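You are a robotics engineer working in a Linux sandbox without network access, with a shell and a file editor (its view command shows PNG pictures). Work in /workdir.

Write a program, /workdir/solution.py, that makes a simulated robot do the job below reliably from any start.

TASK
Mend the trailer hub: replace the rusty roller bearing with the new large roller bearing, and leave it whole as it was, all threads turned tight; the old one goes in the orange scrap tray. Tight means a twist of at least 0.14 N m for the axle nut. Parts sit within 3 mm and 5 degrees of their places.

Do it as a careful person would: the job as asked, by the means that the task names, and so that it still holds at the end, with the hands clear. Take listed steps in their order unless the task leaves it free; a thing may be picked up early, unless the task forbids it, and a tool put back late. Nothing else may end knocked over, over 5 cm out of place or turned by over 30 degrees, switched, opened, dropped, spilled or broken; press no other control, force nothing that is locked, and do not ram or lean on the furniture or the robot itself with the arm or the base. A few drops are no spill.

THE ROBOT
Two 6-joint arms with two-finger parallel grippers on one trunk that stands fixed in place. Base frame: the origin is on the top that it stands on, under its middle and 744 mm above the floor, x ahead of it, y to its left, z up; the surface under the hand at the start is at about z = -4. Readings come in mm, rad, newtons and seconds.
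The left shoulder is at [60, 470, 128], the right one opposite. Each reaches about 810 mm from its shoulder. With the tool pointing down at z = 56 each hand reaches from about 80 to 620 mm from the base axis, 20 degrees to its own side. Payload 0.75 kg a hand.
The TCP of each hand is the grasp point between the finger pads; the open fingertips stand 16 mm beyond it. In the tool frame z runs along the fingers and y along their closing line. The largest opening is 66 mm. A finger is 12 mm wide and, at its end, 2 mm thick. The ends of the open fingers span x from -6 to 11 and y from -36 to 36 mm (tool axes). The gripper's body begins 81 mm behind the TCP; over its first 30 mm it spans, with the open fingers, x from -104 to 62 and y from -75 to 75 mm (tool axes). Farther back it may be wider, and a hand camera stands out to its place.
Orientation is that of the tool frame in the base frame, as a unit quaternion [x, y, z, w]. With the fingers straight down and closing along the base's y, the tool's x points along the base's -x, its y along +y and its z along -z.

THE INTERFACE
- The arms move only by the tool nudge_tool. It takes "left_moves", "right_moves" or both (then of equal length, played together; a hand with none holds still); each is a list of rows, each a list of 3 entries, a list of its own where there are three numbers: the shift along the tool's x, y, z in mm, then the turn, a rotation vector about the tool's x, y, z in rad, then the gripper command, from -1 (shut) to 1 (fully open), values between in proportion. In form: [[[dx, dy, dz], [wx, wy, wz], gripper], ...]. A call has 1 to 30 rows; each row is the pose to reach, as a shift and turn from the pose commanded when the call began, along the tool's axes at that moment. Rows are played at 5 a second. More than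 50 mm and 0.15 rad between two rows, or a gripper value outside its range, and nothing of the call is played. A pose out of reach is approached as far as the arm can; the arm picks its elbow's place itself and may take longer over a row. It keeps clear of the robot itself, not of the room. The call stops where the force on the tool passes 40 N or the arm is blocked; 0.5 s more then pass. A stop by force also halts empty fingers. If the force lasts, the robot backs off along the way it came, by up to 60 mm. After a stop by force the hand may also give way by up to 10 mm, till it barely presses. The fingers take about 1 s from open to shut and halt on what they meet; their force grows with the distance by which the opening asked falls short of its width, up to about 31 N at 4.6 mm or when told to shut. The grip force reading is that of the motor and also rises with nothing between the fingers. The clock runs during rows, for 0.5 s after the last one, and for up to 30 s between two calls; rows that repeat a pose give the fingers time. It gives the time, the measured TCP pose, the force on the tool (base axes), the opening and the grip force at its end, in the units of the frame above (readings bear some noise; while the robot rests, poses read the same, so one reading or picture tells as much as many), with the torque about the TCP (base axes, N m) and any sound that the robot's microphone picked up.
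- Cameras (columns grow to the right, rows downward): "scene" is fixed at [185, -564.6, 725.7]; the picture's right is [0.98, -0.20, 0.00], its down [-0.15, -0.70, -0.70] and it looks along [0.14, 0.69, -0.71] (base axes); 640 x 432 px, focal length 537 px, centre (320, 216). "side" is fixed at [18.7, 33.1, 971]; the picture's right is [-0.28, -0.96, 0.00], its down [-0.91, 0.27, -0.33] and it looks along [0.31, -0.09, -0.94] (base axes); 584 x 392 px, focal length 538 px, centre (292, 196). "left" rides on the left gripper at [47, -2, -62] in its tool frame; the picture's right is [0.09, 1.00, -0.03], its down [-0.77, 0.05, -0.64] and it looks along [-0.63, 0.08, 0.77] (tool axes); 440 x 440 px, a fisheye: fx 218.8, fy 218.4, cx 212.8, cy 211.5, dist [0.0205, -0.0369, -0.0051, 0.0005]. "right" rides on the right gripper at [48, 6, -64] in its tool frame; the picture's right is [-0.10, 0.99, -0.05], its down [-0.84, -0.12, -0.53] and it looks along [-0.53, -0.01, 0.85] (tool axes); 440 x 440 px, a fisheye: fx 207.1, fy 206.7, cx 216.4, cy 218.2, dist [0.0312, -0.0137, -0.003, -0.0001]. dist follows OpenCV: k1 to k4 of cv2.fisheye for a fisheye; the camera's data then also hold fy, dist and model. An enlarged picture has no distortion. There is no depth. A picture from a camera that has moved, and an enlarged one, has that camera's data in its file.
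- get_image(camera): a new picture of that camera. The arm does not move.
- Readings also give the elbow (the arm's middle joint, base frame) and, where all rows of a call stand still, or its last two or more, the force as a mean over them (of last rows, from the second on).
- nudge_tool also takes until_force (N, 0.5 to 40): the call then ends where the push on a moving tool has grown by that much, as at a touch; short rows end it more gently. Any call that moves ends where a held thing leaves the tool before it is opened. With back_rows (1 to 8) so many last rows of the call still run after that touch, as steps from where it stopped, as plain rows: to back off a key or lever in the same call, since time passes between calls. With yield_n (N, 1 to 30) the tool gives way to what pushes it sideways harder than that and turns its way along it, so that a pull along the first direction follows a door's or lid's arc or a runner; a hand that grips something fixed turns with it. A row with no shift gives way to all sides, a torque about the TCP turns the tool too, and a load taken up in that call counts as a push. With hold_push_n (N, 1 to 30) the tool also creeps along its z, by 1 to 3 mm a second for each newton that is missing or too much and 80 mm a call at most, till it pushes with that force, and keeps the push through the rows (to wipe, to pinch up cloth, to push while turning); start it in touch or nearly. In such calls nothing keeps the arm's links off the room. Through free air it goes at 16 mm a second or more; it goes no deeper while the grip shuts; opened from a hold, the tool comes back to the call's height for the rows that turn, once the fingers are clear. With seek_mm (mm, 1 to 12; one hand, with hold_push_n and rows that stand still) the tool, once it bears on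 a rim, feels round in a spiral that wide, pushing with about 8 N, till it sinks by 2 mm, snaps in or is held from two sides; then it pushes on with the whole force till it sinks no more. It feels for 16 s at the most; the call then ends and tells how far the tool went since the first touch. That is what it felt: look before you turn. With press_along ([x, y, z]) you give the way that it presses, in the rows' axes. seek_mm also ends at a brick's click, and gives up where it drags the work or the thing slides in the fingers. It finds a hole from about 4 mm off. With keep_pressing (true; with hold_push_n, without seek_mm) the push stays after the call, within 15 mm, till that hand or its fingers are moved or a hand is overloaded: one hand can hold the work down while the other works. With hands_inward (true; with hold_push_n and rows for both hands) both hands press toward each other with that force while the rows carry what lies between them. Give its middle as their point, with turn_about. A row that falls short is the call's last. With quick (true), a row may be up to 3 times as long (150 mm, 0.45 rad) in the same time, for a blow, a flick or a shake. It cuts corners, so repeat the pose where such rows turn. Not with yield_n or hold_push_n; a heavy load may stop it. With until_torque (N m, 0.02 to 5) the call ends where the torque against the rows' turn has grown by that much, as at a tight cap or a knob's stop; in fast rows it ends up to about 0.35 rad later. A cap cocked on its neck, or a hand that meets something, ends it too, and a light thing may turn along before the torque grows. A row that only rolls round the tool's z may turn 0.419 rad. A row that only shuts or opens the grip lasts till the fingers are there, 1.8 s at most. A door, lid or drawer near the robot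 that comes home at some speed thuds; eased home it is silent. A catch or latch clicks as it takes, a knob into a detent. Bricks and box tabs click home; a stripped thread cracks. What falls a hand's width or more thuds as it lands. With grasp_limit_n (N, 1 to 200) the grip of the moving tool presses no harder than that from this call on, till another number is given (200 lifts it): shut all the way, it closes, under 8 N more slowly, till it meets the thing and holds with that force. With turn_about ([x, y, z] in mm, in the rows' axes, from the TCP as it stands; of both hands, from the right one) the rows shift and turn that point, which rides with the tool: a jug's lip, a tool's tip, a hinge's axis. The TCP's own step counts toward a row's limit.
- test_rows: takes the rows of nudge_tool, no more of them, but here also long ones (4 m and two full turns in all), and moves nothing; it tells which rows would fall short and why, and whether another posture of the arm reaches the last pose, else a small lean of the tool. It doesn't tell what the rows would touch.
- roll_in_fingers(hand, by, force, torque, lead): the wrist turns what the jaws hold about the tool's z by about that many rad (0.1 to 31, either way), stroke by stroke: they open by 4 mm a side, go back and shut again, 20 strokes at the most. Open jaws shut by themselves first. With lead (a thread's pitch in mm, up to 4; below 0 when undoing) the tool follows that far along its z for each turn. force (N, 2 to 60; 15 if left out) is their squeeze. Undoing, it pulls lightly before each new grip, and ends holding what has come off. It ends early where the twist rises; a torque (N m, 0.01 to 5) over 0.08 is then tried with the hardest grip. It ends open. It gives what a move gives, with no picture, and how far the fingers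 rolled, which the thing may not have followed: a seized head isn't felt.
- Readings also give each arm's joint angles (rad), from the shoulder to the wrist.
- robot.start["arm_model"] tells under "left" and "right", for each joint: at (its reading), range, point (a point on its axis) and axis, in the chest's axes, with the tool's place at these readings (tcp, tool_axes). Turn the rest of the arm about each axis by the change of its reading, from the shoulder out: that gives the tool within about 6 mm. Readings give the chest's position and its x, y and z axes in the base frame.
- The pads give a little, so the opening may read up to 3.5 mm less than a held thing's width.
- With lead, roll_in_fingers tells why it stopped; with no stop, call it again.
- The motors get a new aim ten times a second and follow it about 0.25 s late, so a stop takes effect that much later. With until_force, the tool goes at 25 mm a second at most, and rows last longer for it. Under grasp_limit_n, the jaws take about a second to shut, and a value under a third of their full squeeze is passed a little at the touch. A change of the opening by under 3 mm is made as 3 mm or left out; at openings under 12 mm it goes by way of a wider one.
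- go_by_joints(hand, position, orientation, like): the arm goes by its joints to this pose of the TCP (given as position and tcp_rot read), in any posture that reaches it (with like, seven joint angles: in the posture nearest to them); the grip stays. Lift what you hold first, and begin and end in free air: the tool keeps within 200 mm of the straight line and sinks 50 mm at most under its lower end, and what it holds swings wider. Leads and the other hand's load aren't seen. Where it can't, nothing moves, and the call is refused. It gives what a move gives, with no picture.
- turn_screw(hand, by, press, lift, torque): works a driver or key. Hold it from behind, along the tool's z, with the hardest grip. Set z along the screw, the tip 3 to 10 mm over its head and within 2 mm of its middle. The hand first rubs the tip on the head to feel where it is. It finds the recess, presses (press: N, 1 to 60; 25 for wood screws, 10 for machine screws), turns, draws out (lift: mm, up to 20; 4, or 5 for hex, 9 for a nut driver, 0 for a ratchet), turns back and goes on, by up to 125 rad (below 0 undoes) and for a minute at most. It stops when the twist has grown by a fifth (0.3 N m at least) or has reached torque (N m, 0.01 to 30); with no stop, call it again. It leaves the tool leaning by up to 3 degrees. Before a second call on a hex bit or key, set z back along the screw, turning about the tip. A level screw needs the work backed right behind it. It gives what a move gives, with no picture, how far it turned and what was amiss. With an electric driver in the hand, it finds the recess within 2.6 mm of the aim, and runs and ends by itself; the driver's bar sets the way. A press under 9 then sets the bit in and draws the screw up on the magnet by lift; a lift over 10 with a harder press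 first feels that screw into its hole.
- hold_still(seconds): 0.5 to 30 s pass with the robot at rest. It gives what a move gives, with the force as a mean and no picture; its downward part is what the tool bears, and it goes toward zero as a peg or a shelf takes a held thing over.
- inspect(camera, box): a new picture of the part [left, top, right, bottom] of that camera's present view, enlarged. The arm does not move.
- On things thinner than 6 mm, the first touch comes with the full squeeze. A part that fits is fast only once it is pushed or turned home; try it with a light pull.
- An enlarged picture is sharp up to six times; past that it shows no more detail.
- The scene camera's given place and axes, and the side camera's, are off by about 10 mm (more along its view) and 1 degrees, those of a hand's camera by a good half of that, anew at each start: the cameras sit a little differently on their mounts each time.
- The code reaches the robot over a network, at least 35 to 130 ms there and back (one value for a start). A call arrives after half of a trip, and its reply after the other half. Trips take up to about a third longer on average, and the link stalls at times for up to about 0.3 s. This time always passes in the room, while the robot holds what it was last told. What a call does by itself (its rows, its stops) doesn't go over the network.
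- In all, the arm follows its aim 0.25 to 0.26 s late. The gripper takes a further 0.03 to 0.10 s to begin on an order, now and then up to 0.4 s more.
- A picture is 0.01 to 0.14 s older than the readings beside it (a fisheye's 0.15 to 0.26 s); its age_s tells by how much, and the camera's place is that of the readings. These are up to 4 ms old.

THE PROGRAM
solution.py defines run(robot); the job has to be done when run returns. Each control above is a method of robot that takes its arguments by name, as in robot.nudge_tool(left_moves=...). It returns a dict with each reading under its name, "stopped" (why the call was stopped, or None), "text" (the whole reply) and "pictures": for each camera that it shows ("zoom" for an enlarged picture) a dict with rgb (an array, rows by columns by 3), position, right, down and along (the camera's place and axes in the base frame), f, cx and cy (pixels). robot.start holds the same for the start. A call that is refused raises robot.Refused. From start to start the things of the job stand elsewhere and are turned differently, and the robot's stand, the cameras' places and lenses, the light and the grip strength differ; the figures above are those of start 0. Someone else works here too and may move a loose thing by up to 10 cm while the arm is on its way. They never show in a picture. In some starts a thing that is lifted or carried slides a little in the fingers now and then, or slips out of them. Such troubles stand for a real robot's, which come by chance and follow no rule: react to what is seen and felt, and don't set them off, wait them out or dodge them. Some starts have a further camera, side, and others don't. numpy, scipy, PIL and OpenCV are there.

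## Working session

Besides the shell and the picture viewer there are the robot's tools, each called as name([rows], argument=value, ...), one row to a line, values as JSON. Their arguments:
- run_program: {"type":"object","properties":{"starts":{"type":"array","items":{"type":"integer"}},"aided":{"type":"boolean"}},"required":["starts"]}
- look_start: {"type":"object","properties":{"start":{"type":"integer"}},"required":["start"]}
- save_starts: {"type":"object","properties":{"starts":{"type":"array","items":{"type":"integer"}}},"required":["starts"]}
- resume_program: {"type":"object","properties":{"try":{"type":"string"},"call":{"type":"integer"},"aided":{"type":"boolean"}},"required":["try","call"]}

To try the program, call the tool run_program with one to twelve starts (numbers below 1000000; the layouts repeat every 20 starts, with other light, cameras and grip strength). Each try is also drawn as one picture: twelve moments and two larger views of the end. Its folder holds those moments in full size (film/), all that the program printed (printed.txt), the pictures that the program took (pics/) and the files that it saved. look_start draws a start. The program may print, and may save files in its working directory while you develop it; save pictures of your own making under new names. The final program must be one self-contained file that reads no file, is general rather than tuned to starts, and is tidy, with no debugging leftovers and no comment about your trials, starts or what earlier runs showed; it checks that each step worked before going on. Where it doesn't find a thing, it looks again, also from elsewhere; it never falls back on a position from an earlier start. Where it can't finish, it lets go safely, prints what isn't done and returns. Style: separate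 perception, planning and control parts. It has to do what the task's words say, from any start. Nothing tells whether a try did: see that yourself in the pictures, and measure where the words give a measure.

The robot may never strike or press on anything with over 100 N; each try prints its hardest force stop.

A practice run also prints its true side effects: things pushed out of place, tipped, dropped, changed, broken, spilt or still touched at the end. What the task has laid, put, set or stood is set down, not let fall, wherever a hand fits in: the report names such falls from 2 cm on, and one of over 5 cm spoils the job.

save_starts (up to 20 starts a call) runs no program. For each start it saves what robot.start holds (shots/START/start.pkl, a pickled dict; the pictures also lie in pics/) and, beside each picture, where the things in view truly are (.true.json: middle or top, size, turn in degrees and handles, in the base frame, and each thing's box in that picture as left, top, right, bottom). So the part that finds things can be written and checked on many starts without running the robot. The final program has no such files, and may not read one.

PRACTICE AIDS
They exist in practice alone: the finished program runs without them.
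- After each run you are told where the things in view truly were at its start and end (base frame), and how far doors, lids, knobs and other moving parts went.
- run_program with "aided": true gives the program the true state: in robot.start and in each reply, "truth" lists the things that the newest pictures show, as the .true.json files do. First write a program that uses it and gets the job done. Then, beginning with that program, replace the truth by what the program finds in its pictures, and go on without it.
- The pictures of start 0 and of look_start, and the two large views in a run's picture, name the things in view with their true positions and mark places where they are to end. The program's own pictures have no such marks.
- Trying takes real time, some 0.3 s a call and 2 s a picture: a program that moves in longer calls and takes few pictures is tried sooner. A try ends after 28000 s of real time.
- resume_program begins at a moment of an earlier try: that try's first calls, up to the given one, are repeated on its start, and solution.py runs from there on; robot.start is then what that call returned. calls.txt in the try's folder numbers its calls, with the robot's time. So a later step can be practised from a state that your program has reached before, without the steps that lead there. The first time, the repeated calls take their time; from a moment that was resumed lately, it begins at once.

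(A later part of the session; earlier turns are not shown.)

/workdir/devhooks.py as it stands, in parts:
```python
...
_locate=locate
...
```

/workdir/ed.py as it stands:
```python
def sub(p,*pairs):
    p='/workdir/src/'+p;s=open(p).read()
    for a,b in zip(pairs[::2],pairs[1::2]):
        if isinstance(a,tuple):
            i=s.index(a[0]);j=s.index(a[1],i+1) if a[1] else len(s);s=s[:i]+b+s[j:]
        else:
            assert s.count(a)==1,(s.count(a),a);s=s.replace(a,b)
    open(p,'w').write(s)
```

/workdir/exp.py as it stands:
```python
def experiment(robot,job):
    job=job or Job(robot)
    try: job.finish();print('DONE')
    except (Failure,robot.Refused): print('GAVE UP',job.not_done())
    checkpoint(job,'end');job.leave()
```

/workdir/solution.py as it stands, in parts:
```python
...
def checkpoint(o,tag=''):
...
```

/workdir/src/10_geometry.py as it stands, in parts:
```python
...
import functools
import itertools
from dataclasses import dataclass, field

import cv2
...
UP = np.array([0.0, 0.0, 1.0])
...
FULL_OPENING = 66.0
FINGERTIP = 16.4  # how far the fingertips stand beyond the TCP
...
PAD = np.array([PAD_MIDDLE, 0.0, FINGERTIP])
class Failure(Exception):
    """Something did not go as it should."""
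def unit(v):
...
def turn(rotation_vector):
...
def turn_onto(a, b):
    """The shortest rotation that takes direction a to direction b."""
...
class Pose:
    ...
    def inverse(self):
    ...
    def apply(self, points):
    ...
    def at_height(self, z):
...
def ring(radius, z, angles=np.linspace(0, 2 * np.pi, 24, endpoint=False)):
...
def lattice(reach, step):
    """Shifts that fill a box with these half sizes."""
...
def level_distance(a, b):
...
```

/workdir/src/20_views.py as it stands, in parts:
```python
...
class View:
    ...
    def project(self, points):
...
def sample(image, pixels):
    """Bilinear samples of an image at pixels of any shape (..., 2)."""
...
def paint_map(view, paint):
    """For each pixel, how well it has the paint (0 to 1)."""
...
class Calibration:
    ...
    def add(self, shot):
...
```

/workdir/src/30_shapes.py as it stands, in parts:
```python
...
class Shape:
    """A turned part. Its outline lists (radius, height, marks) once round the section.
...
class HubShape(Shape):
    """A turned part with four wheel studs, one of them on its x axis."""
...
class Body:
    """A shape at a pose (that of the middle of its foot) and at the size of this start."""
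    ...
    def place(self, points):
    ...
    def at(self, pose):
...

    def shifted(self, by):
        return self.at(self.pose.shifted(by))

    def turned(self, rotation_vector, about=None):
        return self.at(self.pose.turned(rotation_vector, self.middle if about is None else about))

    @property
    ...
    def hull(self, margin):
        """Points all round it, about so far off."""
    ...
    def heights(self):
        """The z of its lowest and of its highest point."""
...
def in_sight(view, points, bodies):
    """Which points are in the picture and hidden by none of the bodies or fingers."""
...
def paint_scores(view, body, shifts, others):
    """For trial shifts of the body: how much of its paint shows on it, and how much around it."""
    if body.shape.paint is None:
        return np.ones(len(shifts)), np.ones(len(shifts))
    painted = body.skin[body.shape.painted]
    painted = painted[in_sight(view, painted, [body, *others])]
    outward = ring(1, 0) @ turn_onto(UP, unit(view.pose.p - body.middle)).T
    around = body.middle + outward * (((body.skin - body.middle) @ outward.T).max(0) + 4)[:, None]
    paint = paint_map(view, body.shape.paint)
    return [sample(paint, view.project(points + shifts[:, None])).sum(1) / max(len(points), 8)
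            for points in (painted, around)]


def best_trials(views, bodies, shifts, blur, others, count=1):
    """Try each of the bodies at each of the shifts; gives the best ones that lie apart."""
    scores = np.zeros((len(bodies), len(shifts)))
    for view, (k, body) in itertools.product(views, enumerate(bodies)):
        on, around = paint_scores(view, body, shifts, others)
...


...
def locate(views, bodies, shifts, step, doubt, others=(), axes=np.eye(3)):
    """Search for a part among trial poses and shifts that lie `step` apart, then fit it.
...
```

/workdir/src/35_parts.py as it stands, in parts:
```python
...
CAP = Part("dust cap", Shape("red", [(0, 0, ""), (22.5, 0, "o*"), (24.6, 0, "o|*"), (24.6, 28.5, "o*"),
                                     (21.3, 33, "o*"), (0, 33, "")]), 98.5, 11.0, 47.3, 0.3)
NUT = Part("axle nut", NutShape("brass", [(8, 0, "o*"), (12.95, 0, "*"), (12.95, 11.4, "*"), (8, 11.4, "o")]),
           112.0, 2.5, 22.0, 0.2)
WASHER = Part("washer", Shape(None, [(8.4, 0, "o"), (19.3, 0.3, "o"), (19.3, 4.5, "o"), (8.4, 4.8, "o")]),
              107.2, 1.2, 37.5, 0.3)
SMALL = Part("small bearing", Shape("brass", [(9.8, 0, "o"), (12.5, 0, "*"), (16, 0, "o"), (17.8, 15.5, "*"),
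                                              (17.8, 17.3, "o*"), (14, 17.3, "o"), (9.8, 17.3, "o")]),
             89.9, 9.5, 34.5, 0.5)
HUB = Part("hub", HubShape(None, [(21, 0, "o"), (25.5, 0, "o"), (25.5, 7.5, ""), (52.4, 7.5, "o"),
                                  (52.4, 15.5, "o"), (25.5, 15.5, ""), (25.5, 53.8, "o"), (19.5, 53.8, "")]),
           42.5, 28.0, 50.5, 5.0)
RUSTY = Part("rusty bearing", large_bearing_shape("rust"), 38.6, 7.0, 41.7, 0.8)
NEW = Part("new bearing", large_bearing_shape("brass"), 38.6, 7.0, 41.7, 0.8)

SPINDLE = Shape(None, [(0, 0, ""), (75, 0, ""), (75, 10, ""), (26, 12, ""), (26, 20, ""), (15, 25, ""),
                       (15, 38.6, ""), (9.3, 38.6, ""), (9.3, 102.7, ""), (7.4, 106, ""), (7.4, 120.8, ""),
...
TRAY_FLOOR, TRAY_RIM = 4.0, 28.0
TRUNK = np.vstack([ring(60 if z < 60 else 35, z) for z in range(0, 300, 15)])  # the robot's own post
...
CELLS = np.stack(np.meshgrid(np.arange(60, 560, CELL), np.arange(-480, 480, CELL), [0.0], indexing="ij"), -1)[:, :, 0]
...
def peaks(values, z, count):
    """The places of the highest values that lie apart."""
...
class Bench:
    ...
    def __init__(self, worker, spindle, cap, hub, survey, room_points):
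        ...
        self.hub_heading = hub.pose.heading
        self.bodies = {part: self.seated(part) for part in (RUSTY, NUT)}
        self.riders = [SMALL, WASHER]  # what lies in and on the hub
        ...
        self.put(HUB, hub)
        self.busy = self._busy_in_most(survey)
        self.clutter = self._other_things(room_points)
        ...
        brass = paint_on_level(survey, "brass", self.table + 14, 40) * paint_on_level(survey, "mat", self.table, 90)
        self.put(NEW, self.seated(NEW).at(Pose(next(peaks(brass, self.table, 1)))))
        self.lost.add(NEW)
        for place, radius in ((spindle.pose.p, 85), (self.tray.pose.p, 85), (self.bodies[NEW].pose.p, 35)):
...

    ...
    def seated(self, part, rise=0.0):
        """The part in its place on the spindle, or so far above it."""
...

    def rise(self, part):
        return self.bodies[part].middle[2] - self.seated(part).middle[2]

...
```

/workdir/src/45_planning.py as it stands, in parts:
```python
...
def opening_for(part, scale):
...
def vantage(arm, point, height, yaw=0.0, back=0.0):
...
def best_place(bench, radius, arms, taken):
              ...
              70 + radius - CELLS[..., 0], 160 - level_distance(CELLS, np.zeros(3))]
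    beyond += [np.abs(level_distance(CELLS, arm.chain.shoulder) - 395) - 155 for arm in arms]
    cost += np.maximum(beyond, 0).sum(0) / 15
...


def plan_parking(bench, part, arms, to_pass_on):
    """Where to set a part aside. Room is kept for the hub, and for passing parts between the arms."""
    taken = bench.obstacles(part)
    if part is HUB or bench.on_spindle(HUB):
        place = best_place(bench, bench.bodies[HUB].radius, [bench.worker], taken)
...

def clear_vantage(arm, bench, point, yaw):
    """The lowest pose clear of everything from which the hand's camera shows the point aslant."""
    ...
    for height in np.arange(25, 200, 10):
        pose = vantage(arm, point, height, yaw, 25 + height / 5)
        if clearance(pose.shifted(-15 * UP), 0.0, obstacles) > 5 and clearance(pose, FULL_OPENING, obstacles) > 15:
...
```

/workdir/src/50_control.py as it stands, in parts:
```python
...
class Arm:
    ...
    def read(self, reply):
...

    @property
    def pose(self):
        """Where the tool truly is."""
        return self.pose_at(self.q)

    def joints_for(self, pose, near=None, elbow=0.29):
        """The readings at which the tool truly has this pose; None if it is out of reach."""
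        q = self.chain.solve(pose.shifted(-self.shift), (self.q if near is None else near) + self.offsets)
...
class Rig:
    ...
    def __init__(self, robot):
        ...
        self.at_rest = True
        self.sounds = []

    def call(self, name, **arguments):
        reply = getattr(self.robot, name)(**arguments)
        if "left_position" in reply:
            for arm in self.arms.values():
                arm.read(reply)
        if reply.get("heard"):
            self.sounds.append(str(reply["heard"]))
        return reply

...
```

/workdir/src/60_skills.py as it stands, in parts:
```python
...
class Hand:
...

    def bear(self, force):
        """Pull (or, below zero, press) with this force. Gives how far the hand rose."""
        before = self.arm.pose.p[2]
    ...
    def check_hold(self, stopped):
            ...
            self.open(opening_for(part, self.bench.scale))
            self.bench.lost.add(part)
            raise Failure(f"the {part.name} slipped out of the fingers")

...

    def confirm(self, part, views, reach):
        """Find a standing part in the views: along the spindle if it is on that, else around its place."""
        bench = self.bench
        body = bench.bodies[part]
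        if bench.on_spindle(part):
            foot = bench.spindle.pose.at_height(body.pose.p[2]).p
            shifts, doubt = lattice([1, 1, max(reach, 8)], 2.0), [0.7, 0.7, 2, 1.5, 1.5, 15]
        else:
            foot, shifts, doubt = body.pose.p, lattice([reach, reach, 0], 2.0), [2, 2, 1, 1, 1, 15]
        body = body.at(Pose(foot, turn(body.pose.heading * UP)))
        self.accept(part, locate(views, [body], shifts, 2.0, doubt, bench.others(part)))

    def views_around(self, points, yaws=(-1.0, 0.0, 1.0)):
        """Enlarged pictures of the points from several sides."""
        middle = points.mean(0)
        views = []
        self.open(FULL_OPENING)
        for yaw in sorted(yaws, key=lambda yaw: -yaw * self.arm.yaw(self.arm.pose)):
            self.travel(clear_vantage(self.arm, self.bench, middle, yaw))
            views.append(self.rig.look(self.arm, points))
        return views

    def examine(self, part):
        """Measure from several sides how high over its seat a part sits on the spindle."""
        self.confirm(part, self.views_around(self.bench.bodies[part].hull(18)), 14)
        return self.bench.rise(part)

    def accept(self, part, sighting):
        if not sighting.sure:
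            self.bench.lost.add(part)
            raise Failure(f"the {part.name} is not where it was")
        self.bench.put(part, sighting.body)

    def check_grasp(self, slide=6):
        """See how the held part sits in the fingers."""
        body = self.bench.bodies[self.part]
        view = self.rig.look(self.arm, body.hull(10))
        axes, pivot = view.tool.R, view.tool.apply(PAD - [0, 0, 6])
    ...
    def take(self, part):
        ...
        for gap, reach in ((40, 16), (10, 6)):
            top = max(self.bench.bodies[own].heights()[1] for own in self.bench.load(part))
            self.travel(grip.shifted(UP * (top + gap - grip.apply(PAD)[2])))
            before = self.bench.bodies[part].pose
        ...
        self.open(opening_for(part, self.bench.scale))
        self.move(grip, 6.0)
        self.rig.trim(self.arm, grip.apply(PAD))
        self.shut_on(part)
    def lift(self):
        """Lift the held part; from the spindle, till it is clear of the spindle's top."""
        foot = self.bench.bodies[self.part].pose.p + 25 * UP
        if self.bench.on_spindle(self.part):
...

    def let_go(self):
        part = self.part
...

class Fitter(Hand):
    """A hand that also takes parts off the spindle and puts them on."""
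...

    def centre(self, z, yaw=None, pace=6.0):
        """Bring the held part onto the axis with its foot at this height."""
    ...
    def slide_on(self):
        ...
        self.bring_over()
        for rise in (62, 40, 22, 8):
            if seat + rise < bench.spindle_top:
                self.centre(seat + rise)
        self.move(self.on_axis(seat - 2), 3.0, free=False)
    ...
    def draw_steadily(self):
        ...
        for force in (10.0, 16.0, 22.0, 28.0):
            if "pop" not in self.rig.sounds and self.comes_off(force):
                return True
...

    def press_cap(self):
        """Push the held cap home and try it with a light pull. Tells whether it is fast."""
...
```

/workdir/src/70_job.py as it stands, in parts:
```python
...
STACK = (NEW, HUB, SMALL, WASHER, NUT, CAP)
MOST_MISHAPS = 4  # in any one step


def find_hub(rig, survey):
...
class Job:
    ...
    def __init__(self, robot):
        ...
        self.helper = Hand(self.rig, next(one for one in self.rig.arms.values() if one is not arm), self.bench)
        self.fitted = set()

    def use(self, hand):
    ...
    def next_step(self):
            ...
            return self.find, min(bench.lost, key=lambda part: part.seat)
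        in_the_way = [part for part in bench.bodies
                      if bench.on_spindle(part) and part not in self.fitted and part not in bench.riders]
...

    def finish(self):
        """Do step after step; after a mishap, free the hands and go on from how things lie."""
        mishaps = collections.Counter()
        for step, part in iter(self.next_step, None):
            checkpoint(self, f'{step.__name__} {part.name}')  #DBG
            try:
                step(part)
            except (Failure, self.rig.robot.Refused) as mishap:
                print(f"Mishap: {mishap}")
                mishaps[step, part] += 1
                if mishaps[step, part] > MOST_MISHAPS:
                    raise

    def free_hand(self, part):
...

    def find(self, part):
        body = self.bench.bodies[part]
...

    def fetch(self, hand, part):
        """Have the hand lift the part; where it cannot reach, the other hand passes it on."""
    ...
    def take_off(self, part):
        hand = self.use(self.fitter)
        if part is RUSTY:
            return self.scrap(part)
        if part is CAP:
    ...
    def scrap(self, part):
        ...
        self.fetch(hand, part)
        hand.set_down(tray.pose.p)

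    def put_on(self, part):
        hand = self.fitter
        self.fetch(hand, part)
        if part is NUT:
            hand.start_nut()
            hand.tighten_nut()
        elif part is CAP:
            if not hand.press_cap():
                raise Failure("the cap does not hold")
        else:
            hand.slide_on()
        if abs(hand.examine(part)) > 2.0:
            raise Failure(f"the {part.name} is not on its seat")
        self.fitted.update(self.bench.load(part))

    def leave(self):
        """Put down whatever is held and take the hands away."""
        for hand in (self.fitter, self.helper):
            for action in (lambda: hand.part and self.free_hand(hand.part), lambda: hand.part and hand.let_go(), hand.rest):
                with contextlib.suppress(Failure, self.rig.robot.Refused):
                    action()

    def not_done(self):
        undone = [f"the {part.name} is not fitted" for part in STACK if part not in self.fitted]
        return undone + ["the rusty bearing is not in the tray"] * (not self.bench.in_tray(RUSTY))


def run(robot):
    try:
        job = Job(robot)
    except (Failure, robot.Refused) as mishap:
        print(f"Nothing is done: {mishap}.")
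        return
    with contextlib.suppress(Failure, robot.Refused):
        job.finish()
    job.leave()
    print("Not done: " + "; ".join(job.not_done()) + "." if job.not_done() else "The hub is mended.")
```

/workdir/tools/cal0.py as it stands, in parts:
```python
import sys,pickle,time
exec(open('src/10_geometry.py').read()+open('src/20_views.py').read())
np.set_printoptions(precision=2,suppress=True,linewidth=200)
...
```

```bash
cd /workdir && awk '/CHECKPOINT.*put_on dust cap/{f++} f==1' runs/054_start5/printed.txt | grep -v '^\.\.\.' | cut -c1-170 | sed -n 8,60p; grep -h "snap" runs/04[7-9]*/printed.txt runs/05*/printed.txt | cut -c1-150
```

```text
     trim 4 miss [ 0.3  0.1 -0.2]
  [562] 942 r nu2 tip=[160.   63.7   7.5] ax=[0.1 0.1] y=-0.40 F=[ 0 -3  4] Tz=0.01 w=49.0 
  [563] 944 r nu7 tip=[159.8  63.4  30.1] ax=[0.1 0.2] y=-0.40 F=[ 1 -1 -4] Tz=0.01 w=49.0 
  [564] 947 r nu9 tip=[159.4  63.1 151.5] ax=[0.5 0.4] y=-0.41 F=[ -2 -12  -3] Tz=0.0 w=49.0 
  [565] 950 r nu12 tip=[343.6  -7.2 150.9] ax=[0.5 0.6] y=-0.00 F=[-5 -6 -1] Tz=-0.05 w=49.0 
   TRUTH cap [339,-9] z[142,177] y-99 t1
   SEE#54 dust cap c=[342.3  -7.3] z=139.6 h=-18 t=0.4 d=[-0.7  0.9  0. ] sup=0.73 paint=0.95  0.1s
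     grasp change [-0.1  0.8 -0. ] [-0.2 -0.3  0. ]
  [568] 952 r nu3 tip=[344.4  -8.  143.2] ax=[0.4 0.1] y=-0.00 F=[ 8 11  3] Tz=0.01 w=49.0 
     trim 2 miss [ 0.1 -0.2 -2.1]
  [571] 955 r nu5 tip=[345.1  -8.9 125.5] ax=[0.4 0.1] y=-0.00 F=[ 7 12  2] Tz=0.04 w=49.0 
  [572] 957 r nu4 tip=[344.8  -9.5 112.5] ax=[0.4 0.1] y=-0.00 F=[ 6 11  3] Tz=0.01 w=49.0 
  [573] 958 r nu4 tip=[344.7  -9.5 109. ] ax=[0.6 0.2] y=0.00 F=[4 8 2] Tz=0.0 w=49.0 
  [574] 959 r nu2 tip=[344.7  -9.4 108.6] ax=[0.7 0.4] y=0.00 F=[4 6 9] Tz=-0.01 w=49.0 
  [575] 960 r nu2 tip=[344.5  -9.5 108.5] ax=[0.7 0.4] y=0.00 F=[ 5  8 13] Tz=-0.01 w=49.0 
  [576] 961 r nu2 tip=[344.4  -9.5 108.5] ax=[0.8 0.7] y=0.00 F=[ 7 11 18] Tz=0.02 w=49.0 
  [577] 962 r nu2 tip=[344.5  -9.5 108.3] ax=[1. 1.] y=0.00 F=[ 6  9 19] Tz=0.01 w=49.0 
  [578] 963 r nu2 tip=[343.1  -8.6 111.2] ax=[1.1 1. ] y=-0.00 F=[-1 -4 -1] Tz=0.04 w=49.0 
  [579] 964 r nu2 tip=[342.5  -7.7 111.4] ax=[1.1 1.1] y=-0.00 F=[1 1 0] Tz=0.0 w=49.0 
  [580] 965 r nu2 tip=[342.3  -7.3 111.5] ax=[1.2 1.1] y=-0.00 F=[-1 -4 -2] Tz=0.05 w=49.0 
  [581] 966 r nu2 tip=[342.   -7.  111.4] ax=[1.1 1.2] y=-0.00 F=[0 0 0] Tz=0.01 w=66.1 
  [582] 968 r nu6 tip=[341.6  -7.9 149.1] ax=[1.2 1.3] y=-0.01 F=[ -6 -10  -3] Tz=0.02 w=66.1 
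  [583] 969 r nu1 tip=[341.4  -7.9 150.7] ax=[1.2 1.3] y=-0.01 F=[-5 -9 -4] Tz=0.02 w=66.1 
  [584] 972 r nu10 tip=[306.2  -7.9 160.6] ax=[-0.1 -0.2] y=-1.05 F=[ 6 11  3] Tz=0.02 w=66.1 
   TRUTH cap [339,-10] z[98,140] y-99 t6
  [587] 975 r nu10 tip=[323.  -37.7 161.6] ax=[-0.1 -0.2] y=-0.00 F=[ 6 10  3] Tz=-0.02 w=66.1 
  [590] 979 r nu10 tip=[356.1 -39.5 163.8] ax=[ 0.  -0.1] y=1.05 F=[-4 -7 -2] Tz=-0.02 w=66.1 
   SEE#55 dust cap c=[341.7  -8.6] z=98.5 h=-20 t=4.0 d=[-2.   1.1 -0.3] sup=0.76 paint=0.88  0.6s
Mishap: the dust cap is not on its seat
CHECKPOINT 592 take_off dust cap
  [593] 984 r nu10 tip=[341.5  -8.6 175.4] ax=[0.  0.2] y=-0.00 F=[ -5 -10  -5] Tz=0.0 w=66.1 
   SEE#56 dust cap c=[341.3  -7.3] z=98.2 h=-26 t=0.9 d=[-2.5  2.5 -1.6] sup=0.59 paint=0.93  0.2s
  [596] 987 r nu3 tip=[340.9  -7.2 148.2] ax=[-0.2 -0.2] y=-0.01 F=[ 8 12  3] Tz=-0.02 w=66.1 
  [597] 988 r nu1 tip=[341.3  -6.7 141.3] ax=[ 0. -0.] y=-0.00 F=[ 7 12  4] Tz=-0.01 w=66.1 
   SEE#57 dust cap c=[341.3  -8. ] z=98.6 h=-26 t=1.2 d=[-2.4  1.7  0.5] sup=0.60 paint=0.93  0.4s
  [600] 991 r nu8 tip=[340.8  -8.  112.2] ax=[ 0. -0.] y=-0.00 F=[3 4 0] Tz=0.01 w=66.1 
     trim 6 miss [-0.1  0.2  0.1]
  [607] 998 r nu2 tip=[342.9  -5.5 112. ] ax=[0.6 0.8] y=-0.00 F=[6 9 0] Tz=0.03 w=49.3 
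  [608] 999 r nu2 tip=[343.4  -4.9 113.7] ax=[0.6 1.1] y=-0.00 F=[ 0  0 -2] Tz=0.01 w=49.3 
  [609] 1000 r nu2 tip=[344.1  -4.9 115.3] ax=[0.8 1.1] y=-0.00 F=[-3 -7 -4] Tz=0.05 w=49.3 
  [610] 1001 r nu2 tip=[345.   -3.5 122. ] ax=[1.  1.6] y=-0.00 F=[-2 -4 -3] Tz=0.02 w=49.3 
   TRUTH washer [342,-10] z[108,113] y-97 t0 | cap [341,-5] z[111,150] y-101 t5
   SEE#58 dust cap c=[343.6  -3.5] z=110.1 h=-26 t=2.4 d=[0.2 2.5 2.1] sup=0.68 paint=0.97  0.1s
     grasp change [-1.3  0.6 -1.9] [ 0.9 -0.1 -0.1]
  [613] 1004 r nu7 tip=[345.2  -7.5 151.5] ax=[-1.1  2. ] y=0.01 F=[ -6 -10  -5] Tz=0.0 w=49.0 
  [614] 1007 r nu12 tip=[160.6  64.6 146.5] ax=[-0.8  2.4] y=-0.60 F=[2 4 2] Tz=-0.01 w=49.0 
  [615] 1010 r nu9 tip=[161.2  64.3  24.9] ax=[-0.7  2.1] y=-0.59 F=[0 3 2] Tz=-0.06 w=49.0 
   TRUTH cap [158,62] z[14,50] y-115 t2
   SEE#59 dust cap c=[159.9  63.7] z=13.2 h=-39 t=1.3 d=[ 0.4 -0.  -0.3] sup=0.77 paint=0.96  0.1s
     grasp change [ 0.4 -0.6 -0.1] [ 1.1  0.4 -0.1]
  [618] 1013 r nu5 tip=[160.6  64.2  12.5] ax=[-1.2  3.3] y=-0.60 F=[ 1 10  0] Tz=0.01 w=49.0 
  [619] 1014 r nu5 tip=[160.8  64.6   7.4] ax=[-1.2  3.8] y=-0.59 F=[ 0 -2  7] Tz=0.04 w=49.0 
  [620] 1015 r nu2 tip=[161.1  65.4   7.4] ax=[-1.1  4. ] y=-0.59 F=[-1  3  0] Tz=0.02 w=49.0 
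  [607] 1021 r nu2 tip=[347.8  -5.7 106.1] ax=[0.5 0.5] y=-0.01 F=[ 9 14 23] Tz=-0.09 w=48.6 {'heard': 'snap'}
  [544] 898 l nu2 tip=[373.9 107.1 105.4] ax=[ 4.  -4.6] y=0.00 F=[ 2 -3 -5] Tz=0.03 w=47.6 {'heard': 'snap'}
  [95] 133 r nu2 tip=[324.8 -59.5 105.9] ax=[ 0.4 -0.1] y=-0.01 F=[ -3  -3 -10] Tz=-0.09 w=46.8 {'heard': 'snap'}
  [100] 146 r nu2 tip=[338.4 -76.4 115.8] ax=[-0.1  0. ] y=-0.01 F=[ 0 -1 -1] Tz=-0.02 w=65.5 {'heard': 'snap'}
  [552] 942 r nu2 tip=[338.7 -76.7 111.7] ax=[0.7 0.9] y=-0.00 F=[ 8 12 23] Tz=0.01 w=48.2 {'heard': 'snap'}
  [631] 1009 l nu2 tip=[336.7  26.1 106.9] ax=[ 0.  -0.1] y=0.01 F=[  6 -10  14] Tz=0.02 w=47.3 {'heard': 'snap'}
  [126] 185 r nu2 tip=[347.8  -5.8 107.4] ax=[-0.2 -0.3] y=0.00 F=[ -2  -4 -15] Tz=-0.03 w=48.9 {'heard': 'snap'}
  [626] 1107 r nu2 tip=[348.1  -5.2 106.3] ax=[0.6 0.9] y=0.00 F=[ 9 15 19] Tz=0.0 w=49.4 {'heard': 'snap'}
  [601] 1056 r nu2 tip=[324.1 -60.1 103.9] ax=[1.1 0.7] y=0.00 F=[ 9 12 22] Tz=-0.01 w=45.7 {'heard': 'snap'}
  [657] 1058 r nu2 tip=[344.6  -8.9 106.6] ax=[1.1 1.1] y=-0.00 F=[ 9 13 23] Tz=-0.05 w=48.7 {'heard': 'snap'}
  [621] 1084 l nu2 tip=[365.1 106.1 100.6] ax=[ 0.5 -0.5] y=-0.01 F=[  8 -11  16] Tz=0.05 w=45.2 {'heard': 'snap'}
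  [96] 150 r nu2 tip=[325.4 -63.7 103. ] ax=[ 0.2 -0.2] y=0.00 F=[ -5  -7 -19] Tz=-0.05 w=47.2 {'heard': 'snap'}
  [556] 1020 r nu2 tip=[325.4 -63.8 102.5] ax=[2.3 4.2] y=0.01 F=[ 8 10 16] Tz=0.11 w=46.4 {'heard': 'snap'}
```

```bash
cd /workdir && cp -r src src_bak_054 && cat > /tmp/t1.py <<'EOF'
exec(open('tools/env.py').read())
import sys
from multiprocessing import Pool
W=Shape("brass", [(8.4, 0, "o"), (19.3, 0.3, "o"), (19.3, 4.5, "o*"), (8.4, 4.8, "o")])
def one(R):
    out=[]
    try: views=load(R+'/views.pkl');fits=load(R+'/fits.pkl')
    except Exception as e: return ''
    for ks,bodies,sup in fits:
        if len(bodies)==1 and bodies[0].shape is HUB.shape and views[ks[0]].opening>60:
            hub=bodies[0];vs=[views[k] for k in ks]
            mk=lambda p,s:Body(s, Pose(hub.place(UP * (p.seat - HUB.seat)), hub.pose.R), hub.scale)
            w=mk(WASHER,WASHER.shape);sm=mk(SMALL,SMALL.shape)
            s=_locate(vs,[w],lattice([6,6,0],2.0),2.0,[2,2,0.5,1,1,1],[hub,sm])
            br=np.mean([paint_scores(v,Body(W,s.body.pose,s.body.scale),np.zeros((1,3)),[hub,sm])[0] for v in vs])
            d=s.body.middle-w.middle
            out.append(f"{len(vs)}v {np.hypot(*d[:2]):.1f}/{d[2]:.1f} s{s.support:.2f} b{br:.2f}")
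    return R[5:]+': '+' | '.join(out) if out else ''
for l in Pool(6).map(one,sorted(glob.glob('runs/04[7-9]*')+glob.glob('runs/05*'))):
    if l: print(l)
EOF
python3 /tmp/t1.py
```

```text
047_start0: 1v 1.0/0.1 s0.62 b0.00 | 1v 0.9/0.2 s0.64 b0.00 | 1v 2.3/0.1 s0.37 b0.24 | 2v 0.5/-0.1 s0.31 b0.22 | 1v 0.8/-0.0 s0.54 b0.25 | 1v 0.6/0.0 s0.45 b0.22 | 3v 6.1/-0.2 s0.24 b0.18
047_start1: 1v 0.9/-0.1 s0.66 b0.00 | 1v 0.3/0.4 s0.67 b0.00 | 1v 0.4/0.5 s0.95 b0.00 | 1v 0.5/0.4 s0.94 b0.00 | 1v 0.3/0.4 s0.91 b0.00 | 3v 0.4/0.3 s0.58 b0.00
047_start2: 1v 1.0/0.0 s0.68 b0.00 | 1v 0.5/0.2 s0.65 b0.00 | 1v 0.1/0.2 s0.92 b0.00
047_start3: 1v 0.3/0.2 s0.67 b0.00 | 1v 0.5/0.1 s0.66 b0.00 | 1v 0.9/0.4 s0.90 b0.00 | 1v 1.1/0.3 s0.92 b0.00 | 1v 0.9/0.4 s0.92 b0.00 | 3v 1.0/0.4 s0.57 b0.00
047_start4: 1v 1.1/0.2 s0.62 b0.00 | 1v 1.2/0.2 s0.59 b0.00 | 1v 0.2/0.3 s0.91 b0.00 | 1v 0.5/0.1 s0.88 b0.00 | 1v 0.3/0.2 s0.91 b0.00 | 3v 0.6/0.3 s0.58 b0.00
047_start5: 1v 1.4/0.2 s0.64 b0.00 | 1v 1.4/0.2 s0.66 b0.00 | 2v 1.4/0.0 s0.18 b0.00 | 2v 4.0/-0.0 s0.15 b0.00 | 2v 2.6/-0.1 s0.10 b0.00 | 2v 1.6/0.0 s0.18 b0.00 | 2v 1.1/0.0 s0.18 b0.00 | 2v 1.8/0.1 s0.14 b0.00 | 2v 5.9/0.1 s0.20 b0.00 | 2v 1.6/-0.0 s0.11 b0.00 | 2v 1.9/0.0 s0.11 b0.00 | 2v 0.8/-0.0 s0.17 b0.00 | 2v 10.1/-0.0 s0.18 b0.00 | 2v 1.6/0.0 s0.14 b0.00 | 2v 7.6/0.1 s0.19 b0.00 | 2v 7.3/0.0 s0.17 b0.00 | 2v 4.0/0.0 s0.14 b0.00
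049_start5: 1v 1.5/0.1 s0.64 b0.00 | 1v 1.4/0.2 s0.66 b0.00
050_start5: 1v 1.4/0.1 s0.63 b0.00 | 1v 1.4/0.1 s0.67 b0.00
054_start0: 1v 1.0/-0.1 s0.52 b0.00 | 1v 1.3/-0.1 s0.50 b0.00 | 1v 1.1/0.0 s0.86 b0.00 | 1v 0.8/-0.0 s0.83 b0.00 | 1v 1.1/-0.1 s0.83 b0.00 | 3v 1.0/0.3 s0.55 b0.00
054_start2: 1v 0.8/0.0 s0.69 b0.00 | 1v 0.2/0.2 s0.64 b0.00 | 1v 0.7/0.3 s0.93 b0.00 | 1v 0.7/0.2 s0.90 b0.00 | 1v 0.8/0.3 s0.89 b0.00 | 3v 0.3/0.4 s0.60 b0.00
054_start5: 1v 1.5/-0.0 s0.61 b0.00 | 1v 1.5/-0.0 s0.59 b0.00 | 1v 0.8/-0.1 s0.88 b0.00 | 1v 0.5/-0.1 s0.90 b0.00 | 1v 0.8/-0.1 s0.87 b0.00 | 3v 0.6/0.4 s0.58 b0.00
054_start6: 1v 1.1/0.1 s0.66 b0.00 | 1v 1.2/0.2 s0.59 b0.00 | 1v 0.4/0.2 s0.92 b0.00 | 1v 0.2/-0.1 s0.81 b0.00 | 1v 0.6/-0.2 s0.78 b0.00 | 3v 0.8/0.3 s0.54 b0.00
054_start7: 1v 0.6/0.0 s0.64 b0.00 | 1v 0.6/0.1 s0.66 b0.00 | 1v 0.6/0.3 s0.89 b0.00 | 1v 0.6/0.3 s0.88 b0.00 | 1v 0.6/0.3 s0.89 b0.00 | 3v 0.3/0.3 s0.57 b0.00
054_start9: 1v 1.4/-0.0 s0.59 b0.00 | 1v 1.5/-0.0 s0.56 b0.00 | 1v 0.4/-0.1 s0.82 b0.00
```

```bash
cd /workdir && cat > /tmp/e.py <<'EOF'
from ed import sub
sub('30_shapes.py',
('''    """For trial shifts of the body: how much of its paint shows''', 'def best_trials'),
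'''    """For trial shifts of the body: how much of its paint shows on it, and how much around it.

    Steel has no colour to look for, but a brass part that shows in its stead tells against it.
    """
    painted = body.skin[body.shape.painted]
    painted = painted[in_sight(view, painted, [body, *others])]
    outward = ring(1, 0) @ turn_onto(UP, unit(view.pose.p - body.middle)).T
    around = body.middle + outward * (((body.skin - body.middle) @ outward.T).max(0) + 4)[:, None]
    steel = body.shape.paint == "steel"
    paint = paint_map(view, "brass" if steel else body.shape.paint)
    on, off = (sample(paint, view.project(points + shifts[:, None])).sum(1) / max(len(points), 8)
               for points in (painted, around))
    return (1 - 8 * on, 1.0) if steel else (on, off)


''')
sub('35_parts.py',
'Shape(None, [(8.4, 0, "o"), (19.3, 0.3, "o"), (19.3, 4.5, "o"),','Shape("steel", [(8.4, 0, "o"), (19.3, 0.3, "o"), (19.3, 4.5, "o*"),',
'HubShape(None, [(21, 0, "o"), (25.5, 0, "o"), (25.5, 7.5, ""), (52.4, 7.5, "o"),\n                                  (',
'HubShape("steel", [(21, 0, "o"), (25.5, 0, "o"), (25.5, 7.5, ""), (52.4, 7.5, "o"),\n                                     (',
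('SPINDLE = Shape(None','PITCH ='),
'''SPINDLE = Shape("steel", [(0, 0, ""), (75, 0, ""), (75, 10, ""), (26, 12, ""), (26, 20, ""), (15, 25, ""),
                          (15, 38.6, ""), (9.3, 38.6, ""), (9.3, 102.7, ""), (7.4, 106, ""), (7.4, 120.8, ""),
                          (4.8, 122.7, ""), (4.8, 128.3, ""), (0, 128.3, "")])
''',
('        self.bodies = {part: self.seated(part) for part in (RUSTY, NUT)}','        self.busy = self._busy'),
'''        self.bodies = {RUSTY: self.seated(RUSTY), HUB: hub, NUT: self.seated(NUT), CAP: cap}
        self.bodies.update({part: self.in_hub(part) for part in (SMALL, WASHER)})
        self.lost = set()  # parts that are not known to be where they were last seen
''',
'''        self.put(NEW, self.seated(NEW).at(Pose(next(peaks(brass, self.table, 1)))))
''','''        self.bodies[NEW] = Body(NEW.shape, Pose(next(peaks(brass, self.table, 1))), self.scale)
''',
('    def rise(self, part):',None),
'''    def in_hub(self, part):
        """The part in its place on the hub, wherever that is."""
        hub = self.bodies[HUB]
        return Body(part.shape, Pose(hub.place(UP * (part.seat - HUB.seat)), hub.pose.R), self.scale)

    def rise(self, part):
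        return self.bodies[part].middle[2] - self.seated(part).middle[2]

    def on_spindle(self, part):
        return level_distance(self.bodies[part].middle, self.spindle.pose.p) < 15

    def on_hub(self, part):
        hub = self.bodies[HUB]
        return part is not HUB and level_distance(self.bodies[part].middle, hub.middle) < hub.radius

    def in_tray(self, part):
        place = self.tray.pose.inverse().apply(self.bodies[part].middle)
        return bool(np.all(np.abs(place) < np.r_[self.tray.size / 2 - 10, TRAY_RIM - 8]))

    @property
    def riders(self):
        """What lies true on the hub, and so goes where that goes."""
        return [part for part in (SMALL, WASHER) if part not in self.lost
                and np.linalg.norm(self.bodies[part].middle - self.in_hub(part).middle) < 3.5]

    def load(self, part):
        """The part and what rides on it."""
        return [part, *self.riders] if part is HUB else [part]

    def top(self, part):
        return max(self.bodies[own].heights()[1] for own in self.load(part))

    def put(self, part, body):
        riders = self.load(part)[1:]
        self.bodies[part] = body
        self.bodies.update({rider: self.in_hub(rider) for rider in riders})
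        self.lost.discard(part)

    def note_fall(self, part):
        """A fallen part is likeliest to be straight below, but it has to be looked for."""
        body = self.bodies[part]
        foot = self.seated(part).pose if self.on_spindle(part) else body.pose.at_height(self.table)
        self.put(part, body.standing(foot.p))
        self.lost.add(part)

    def others(self, part, place):
        """The bodies that may hide some of the part if it is at this place."""
        known = [body for other, body in self.bodies.items() if other is not part and other not in self.lost]
        return [body for body in [self.spindle, *known] if level_distance(body.middle, place) < 120]

    def obstacles(self, part):
        """Points on everything but the part and what rides on it."""
        skins = [body.skin for other, body in self.bodies.items() if other not in self.load(part)]
        return np.vstack([TRUNK, self.spindle.skin, self.tray.skin, self.clutter, *skins])


''',
'''    @property
    def skin(self):
        round_about''','''    @property
    def floor(self):
        return self.pose.apply(lattice([*self.size / 2 - 10, 0], 10.0))

    @property
    def skin(self):
        round_about''')
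sub('30_shapes.py','''    def shifted(self, by):
        return self.at(self.pose.shifted(by))
''','''    def shifted(self, by):
        return self.at(self.pose.shifted(by))

    def standing(self, foot):
        return self.at(Pose(foot, turn(self.pose.heading * UP)))
''')
sub('45_planning.py',
"- 395) - 155 for arm in arms]","- 395) - 155 + 1.2 * radius for arm in arms]",
"    taken = bench.obstacles(part)\n    if part is HUB or","    taken = np.vstack([bench.obstacles(part), bench.tray.floor])\n    if part is HUB or",
('def clear_vantage(','        pose = vantage(arm, point, height, yaw, 25'),
'''def clear_vantage(arm, bench, point, yaw, least_height):
    """The lowest pose clear of everything from which the hand's camera shows the point aslant."""
    obstacles = bench.obstacles(None)
    for height in np.arange(least_height, 200, 10):
''')
sub('60_skills.py',
'''    def bear(self, force):
''','''    def lower(self, goal):
        """Go down to a pose in short stages, so as not to press hard on anything that is in the way."""
        for z in np.arange(goal.p[2], max(self.arm.pose.p[2] - 4, goal.p[2] + 1), 16.0)[::-1]:
            self.move(goal.at_height(z), 6.0, free=False)
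            print('     lag', round(self.arm.pose.p[2] - z, 1), self.part and self.part.name)  #DBG
            if self.arm.pose.p[2] > z + 9:
                self.move(self.arm.pose.shifted(10 * UP), 6.0)
                raise Failure(f"something is under the {self.arm.hand} hand")

    def bear(self, force):
''',
'''            self.bench.lost.add(part)
            raise Failure(f"the {part.name} slipped out''','''            self.bench.note_fall(part)
            raise Failure(f"the {part.name} slipped out''',
('    def confirm(self, part, views, reach):','    def check_grasp'),
'''    def confirm(self, part, views, reach):
        """Find a part in the views, along the spindle or around its place, and what rides topmost on it."""
        bench = self.bench
        body, topmost = bench.bodies[part], bench.load(part)[-1]
        if bench.on_spindle(part):
            foot = bench.spindle.pose.at_height(body.pose.p[2]).p
            shifts, doubt = lattice([1, 1, max(reach, 8)], 2.0), [0.7, 0.7, 2, 1.5, 1.5, 15]
        else:
            foot, shifts, doubt = body.pose.p, lattice([reach, reach, 0], 2.0), [2, 2, 1, 1, 1, 15]
        askew = body.pose.tilt > 0.1 or level_distance(foot, body.pose.p) > 3
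        sighting = locate(views, [body.standing(foot)] + [body] * int(askew), shifts, 2.0, doubt,
                          bench.others(part, foot))
        if not sighting.sure:
            bench.lost.add(part)
            raise Failure(f"the {part.name} is not where it was")
        bench.put(part, sighting.body)
        if topmost is not part:
            self.confirm(topmost, views, 6)
            if topmost not in bench.riders:
                raise Failure(f"the {topmost.name} has shifted on the hub")

    def views_around(self, points, yaws=(-1.0, 0.0, 1.0), least_height=25.0):
        """Pictures of the points from several sides."""
        middle = points.mean(0)
        views = []
        self.open(FULL_OPENING)
        for yaw in sorted(yaws, key=lambda yaw: -yaw * self.arm.yaw(self.arm.pose)):
            self.travel(clear_vantage(self.arm, self.bench, middle, yaw, least_height))
            views.append(self.rig.look(self.arm, points))
        return views

    def examine(self, part):
        """Measure from several sides how a part sits on the spindle. Tells whether it is on its seat."""
        self.confirm(part, self.views_around(self.bench.bodies[part].hull(18)), 14)
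        return abs(self.bench.rise(part)) < 2.0 and self.bench.bodies[part].pose.tilt < np.radians(4)

''',
'''            top = max(self.bench.bodies[own].heights()[1] for own in self.bench.load(part))
            self.travel(grip.shifted(UP * (top + gap - grip.apply(PAD)[2])))''',
'''            self.travel(grip.shifted(UP * (self.bench.top(part) + gap - grip.apply(PAD)[2])))''',
'''        self.move(grip, 6.0)
        self.rig.trim(self.arm, grip.apply(PAD))''','''        self.lower(grip)
        self.rig.trim(self.arm, grip.apply(PAD))''',
"pose.p + 25 * UP","pose.p + 35 * UP",
('    def let_go(self):','class Fitter'),
'''    def let_go(self, still_pressing=0.0):
        part = self.part
        self.arm.load = 0.0
        self.bear(-still_pressing)
        self.open(opening_for(part, self.bench.scale))
        self.move(self.arm.pose.at_height(self.bench.top(part) + FINGERTIP + 15), 10.0)
        self.open(FULL_OPENING)

    def set_down(self, foot):
        """Stand the held part on its foot, and see that it stays there."""
        part = self.part
        heading = plan_release(self.arm, self.bench, part, self.grasp, foot)
        self.travel(holding_upright(self.grasp, foot + 36 * UP, heading))
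        self.check_grasp()
        self.lower(holding_upright(self.grasp, foot + 5 * UP, heading))
        for sink in (1.0, 3.0, 5.0):
            self.move(holding_upright(self.grasp, foot - sink * UP, heading), 3.0, free=False)
            if self.bench.bodies[part].heights()[0] < foot[2] + 1.0:
                break
        self.let_go()
        self.bench.put(part, self.bench.bodies[part].standing(foot))
        self.glance(part, 8)


''',
('    def centre(self, z, yaw=None, pace=6.0):','        up = UP'),
'''    def centre(self, z, yaw=None):
        """Lower the held part along the axis till its foot is at this height."""
        self.lower(self.on_axis(z, yaw))
''',
'for rise in (62, 40, 22, 8):\n            if seat + rise < bench.spindle_top:\n                self.centre(seat + rise)',
'for z in np.arange(seat + 8, bench.spindle_top - 6, 15.0)[::-1]:\n            self.centre(z)',
('    def press_cap(self):',None),
'''    def set_cap(self):
        """Set the held cap on the hub."""
        seat = self.bench.seated(CAP).pose.p[2]
        self.bring_over()
        self.centre(seat + 20)
        self.centre(seat + 7)
        self.move(self.on_axis(seat - 1), 3.0, free=False)

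    def press_cap(self):
        """Set the held cap on the hub and push it, harder and harder, till it is heard to snap in."""
        self.rig.sounds.clear()
        self.set_cap()
        for force in (15.0, 24.0, 30.0, 35.0, 40.0):
            if "snap" not in self.rig.sounds:
                self.bear(-force)
                self.rig.call("hold_still", seconds=1.5)
        self.let_go(5.0)
        if self.rig.sounds[-1:] != ["snap"]:
            raise Failure("the cap has not snapped in")


''')
sub('70_job.py',
'''MOST_MISHAPS = 4  # in any one step
''','''MOST_MISHAPS = 4  # in any one step
SEARCH_PLACES = [np.array([x, y, 0.0]) for x in (190, 390) for y in (-300, -100, 100, 300)]
''',
'''        self.fitted = set()
''','''        self.fitted = set()   # parts that were seen to be on their seats
        self.misfits = set()  # parts that were seen not to be, and have to come off again
        self.tray_checked = False
''',
('        in_the_way = [','    def finish'),
'''        due = next((part for part in STACK if part not in self.fitted), None)
        staying = {*self.fitted, *bench.riders, due} - self.misfits
        in_the_way = [part for part in bench.bodies
                      if (bench.on_spindle(part) or bench.on_hub(part)) and part not in staying]
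        if in_the_way:
            return self.take_off, max(in_the_way, key=bench.top)
        if not bench.in_tray(RUSTY):
            return self.scrap, RUSTY
        if due:
            return self.put_on, due
        return None if self.tray_checked else (self.check_tray, RUSTY)

''',
('    def find(self, part):','    def fetch'),
'''    def views_of(self, points, height):
        hand = self.use(self.hand_for(points.mean(0)))
        return hand.views_around(points, (-0.6, 0.6), height)

    def guesses(self, part):
        """Where a lost part may be: where it was, on the spindle, close by, or anywhere on the bench."""
        bench, body = self.bench, self.bench.bodies[part]
        yield body
        if level_distance(body.middle, bench.spindle.pose.p) < 50:
            for z in np.arange(bench.seated(part).pose.p[2] + 10, bench.spindle_top + 10, 22):
                yield body.standing(bench.spindle.pose.at_height(z).p)
        for place in sorted([body.middle, *SEARCH_PLACES], key=lambda place: level_distance(place, body.middle)):
            trial = body.standing([*place[:2], bench.table])
            views = self.views_of(trial.pose.p + ring(130, 0), 155)
            yield from best_trials(views, [trial], lattice([130, 130, 0], 4.0), 2.0, [], 3)

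    def find(self, part):
        bench = self.bench
        for guess in self.guesses(part):
            others = bench.others(part, guess.middle)
            aside = level_distance(guess.middle, bench.spindle.pose.p) > 15
            if aside and any(np.linalg.norm(guess.middle - other.middle) < 15 for other in others):
                continue
            views = self.views_of(guess.hull(25), 80 if aside else 35)
            sighting = locate(views, [guess], lattice([15, 15, 12], 3.0), 3.0, [3, 3, 3, 4, 4, 15], others)
            if sighting.sure:
                return bench.put(part, sighting.body)
        raise Failure(f"the {part.name} is not to be found")

    def park(self, hand, to_pass_on=False):
        foot = plan_parking(self.bench, hand.part, list(self.rig.arms.values()), to_pass_on)
        try:
            hand.set_down(foot)
        except Failure:
            self.bench.busy[level_distance(CELLS, foot) < 40] = True
            raise

''',
'''        hand = self.use(self.fitter)
        if part is RUSTY:''','''        hand = self.use(self.fitter)
        self.misfits.discard(part)
        if part is RUSTY:''',
('''        hand.set_down(tray.pose.p)
''',None),
'''        hand.set_down(tray.pose.p)
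        self.look_at_tray()

    def check_tray(self, part):
        """See at the end that the scrapped part is still in the tray."""
        self.look_at_tray()
        self.hand_for(self.bench.tray.pose.p).glance(part, 16)
        self.tray_checked = True

    def put_on(self, part):
        hand, bench = self.use(self.fitter), self.bench
        if part is CAP or not bench.on_spindle(part):
            self.fetch(hand, part)
            {NUT: hand.start_nut, CAP: hand.press_cap}.get(part, hand.slide_on)()
        tight = part is not NUT or hand.tighten_nut()
        if not (tight and hand.examine(part)):
            self.misfits.add(part)
            raise Failure(f"the {part.name} is not home on its seat")
        self.fitted.update(bench.load(part))

    def leave(self):
        """Put down whatever is held and take the hands away."""
        for hand in (self.fitter, self.helper):
            with contextlib.suppress(Failure):
                if hand.part:
                    self.free_hand(hand.part)
            with contextlib.suppress(Failure):
                if hand.part:
                    hand.let_go()
                hand.rest()

    def not_done(self):
        undone = [f"the {part.name} is not fitted" for part in STACK if part not in self.fitted]
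        return undone + ["the rusty bearing is not in the tray"] * (not self.bench.in_tray(RUSTY))


def run(robot):
    try:
        job = Job(robot)
    except Failure as mishap:
        print(f"Nothing is done: {mishap}.")
        return
    job.finish()
    job.leave()
    undone = job.not_done()
    print(f"Not done: {'; '.join(undone)}." if undone else "The hub is mended.")
''',
'''            except (Failure, self.rig.robot.Refused) as mishap:
                print(f"Mishap: {mishap}")
                mishaps[step, part] += 1
                if mishaps[step, part] > MOST_MISHAPS:
                    raise
''','''            except Failure as mishap:
                print(f"Mishap: {mishap}.")
''',
'''        mishaps = collections.Counter()
        for step, part in iter(self.next_step, None):
''','''        tries = collections.Counter()
        for step, part in iter(self.next_step, None):
            tries[step, part] += 1
            if tries[step, part] > MOST_TRIES:
                return
''','MOST_MISHAPS = 4  # in any one step','MOST_TRIES = 7  # of any one step')
sub('50_control.py','''        reply = getattr(self.robot, name)(**arguments)
''','''        try:
            reply = getattr(self.robot, name)(**arguments)
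        except self.robot.Refused as refusal:
            raise Failure(f"{name} was refused: {refusal}") from refusal
''')
EOF
PYTHONPATH=. python3 /tmp/e.py && grep -n "def tighten_nut" -A 10 src/60_skills.py && grep -h "heard" runs/054*/printed.txt | sed -E 's/.*heard/heard/' | sort | uniq -c
```

```text
295:    def tighten_nut(self):
296-        """Run the nut down to the washer and give it its twist."""
297-        self.examine(NUT)
298-        for _ in range(14):
299-            if self.turn_nut(-1, 0.2) and self.twist():
300-                self.let_go()
301-                return
302-        raise Failure("the nut does not come tight")
303-
304-    def twist(self):
305-        """Twist the gripped nut clockwise by the wrist's spring. Tells whether it withstood that."""
      6 heard': 'pop'}
      7 heard': 'snap'}
```

```bash
cd /workdir && cat > /tmp/e.py <<'EOF'
from ed import sub
sub('10_geometry.py','import itertools\n','import itertools\nimport re\n')
sub('50_control.py','''        if reply.get("heard"):
            self.sounds.append(str(reply["heard"]))
''','''        self.clip_sounds += re.findall("pop|snap", str(reply.get("heard")))
''','        self.sounds = []\n','        self.clip_sounds = []  # a clip pops as it lets go, and snaps as it takes\n')
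sub('60_skills.py',
('''        """Run the nut down to the washer and give it its twist."""''','    def twist'),
'''        """Run the nut down and give it its twist. Tells whether it came tight."""
        self.examine(NUT)
        tight = any(self.turn_nut(-1, 0.2) and self.twist() for _ in range(14))
        self.let_go()
        return tight

''',
'"pop" not in self.rig.sounds','"pop" not in self.rig.clip_sounds',
'''            self.rig.sounds.clear()
            self.take(CAP)''','''            self.rig.clip_sounds.clear()
            self.take(CAP)''',
('    def set_cap(self):',None),
'''    def press_cap(self):
        """Set the held cap on the hub and push it, harder and harder, till it is heard to snap in."""
        seat = self.bench.seated(CAP).pose.p[2]
        self.rig.clip_sounds.clear()
        self.bring_over()
        self.centre(seat + 20)
        self.centre(seat + 7)
        self.move(self.on_axis(seat - 1), 3.0, free=False)
        for force in (15.0, 24.0, 30.0, 35.0, 40.0):
            if not self.is_fast(CAP):
                self.bear(-force)
                self.rig.call("hold_still", seconds=1.5)
        self.let_go(5.0)

    # ----- any part -----

    def free(self, part):
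        """Get a part on the spindle loose and into the fingers."""
        {CAP: self.pull_cap, NUT: self.undo_nut}.get(part, lambda: self.take(part))()

    def fit(self):
        """Put the held part on the spindle."""
        {CAP: self.press_cap, NUT: self.start_nut}.get(self.part, self.slide_on)()


''')
sub('60_skills.py',('''    # ----- any part -----''',None),'''    @property
    def cap_snapped(self):
        return self.rig.clip_sounds[-1:] == ["snap"]


''','if not self.is_fast(CAP):','if not self.cap_snapped:')
sub('70_job.py',('        if part is CAP or not bench.on_spindle(part):','            self.misfits.add'),
'''        if not bench.on_spindle(part):
            self.fetch(hand, part)
            {NUT: hand.start_nut, CAP: hand.press_cap}.get(part, hand.slide_on)()
        loose = (part is NUT and not hand.tighten_nut()) or (part is CAP and not hand.cap_snapped)
        if not hand.examine(part) or loose:
''')
EOF
PYTHONPATH=. python3 /tmp/e.py && cat > exp_full.py <<'EOF'
def experiment(robot,job):
    job=job or Job(robot)
    job.finish();print('GAVE UP '+str(job.not_done()) if job.not_done() else 'DONE')
    checkpoint(job,'end');job.leave()
EOF
cp exp_full.py exp.py; python3 build.py exp.py; cat > /tmp/t2.py <<'EOF'
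exec(open('tools/env.py').read())
R='runs/054_start0'
views=load(R+'/views.pkl');fits=load(R+'/fits.pkl')
for ks,bodies,sup in fits:
    if len(bodies)==1 and bodies[0].shape is HUB.shape:
        s=locate([views[k] for k in ks],bodies,lattice([6,6,0],2.0),2.0,[2,2,0.5,1,1,15],[])
EOF
python3 /tmp/t2.py | head -3; python3 -m pyflakes solution.py 2>&1 | head
```

```text
95860 bytes
   SEE#0 hub c=[347.3  -5.7] z=38.5 h=51 t=0.4 d=[ 0.  -0.   0.1] sup=0.56 paint=1.00  0.3s
   SEE#1 hub c=[347.   -5.8] z=38.5 h=51 t=0.5 d=[-0.  0. -0.] sup=0.63 paint=1.00  0.3s
   SEE#2 hub c=[169.  -26.9] z=10.2 h=50 t=3.2 d=[-0.  -0.   0.1] sup=0.62 paint=1.00  0.3s
python3.13: No module named pyflakes
```

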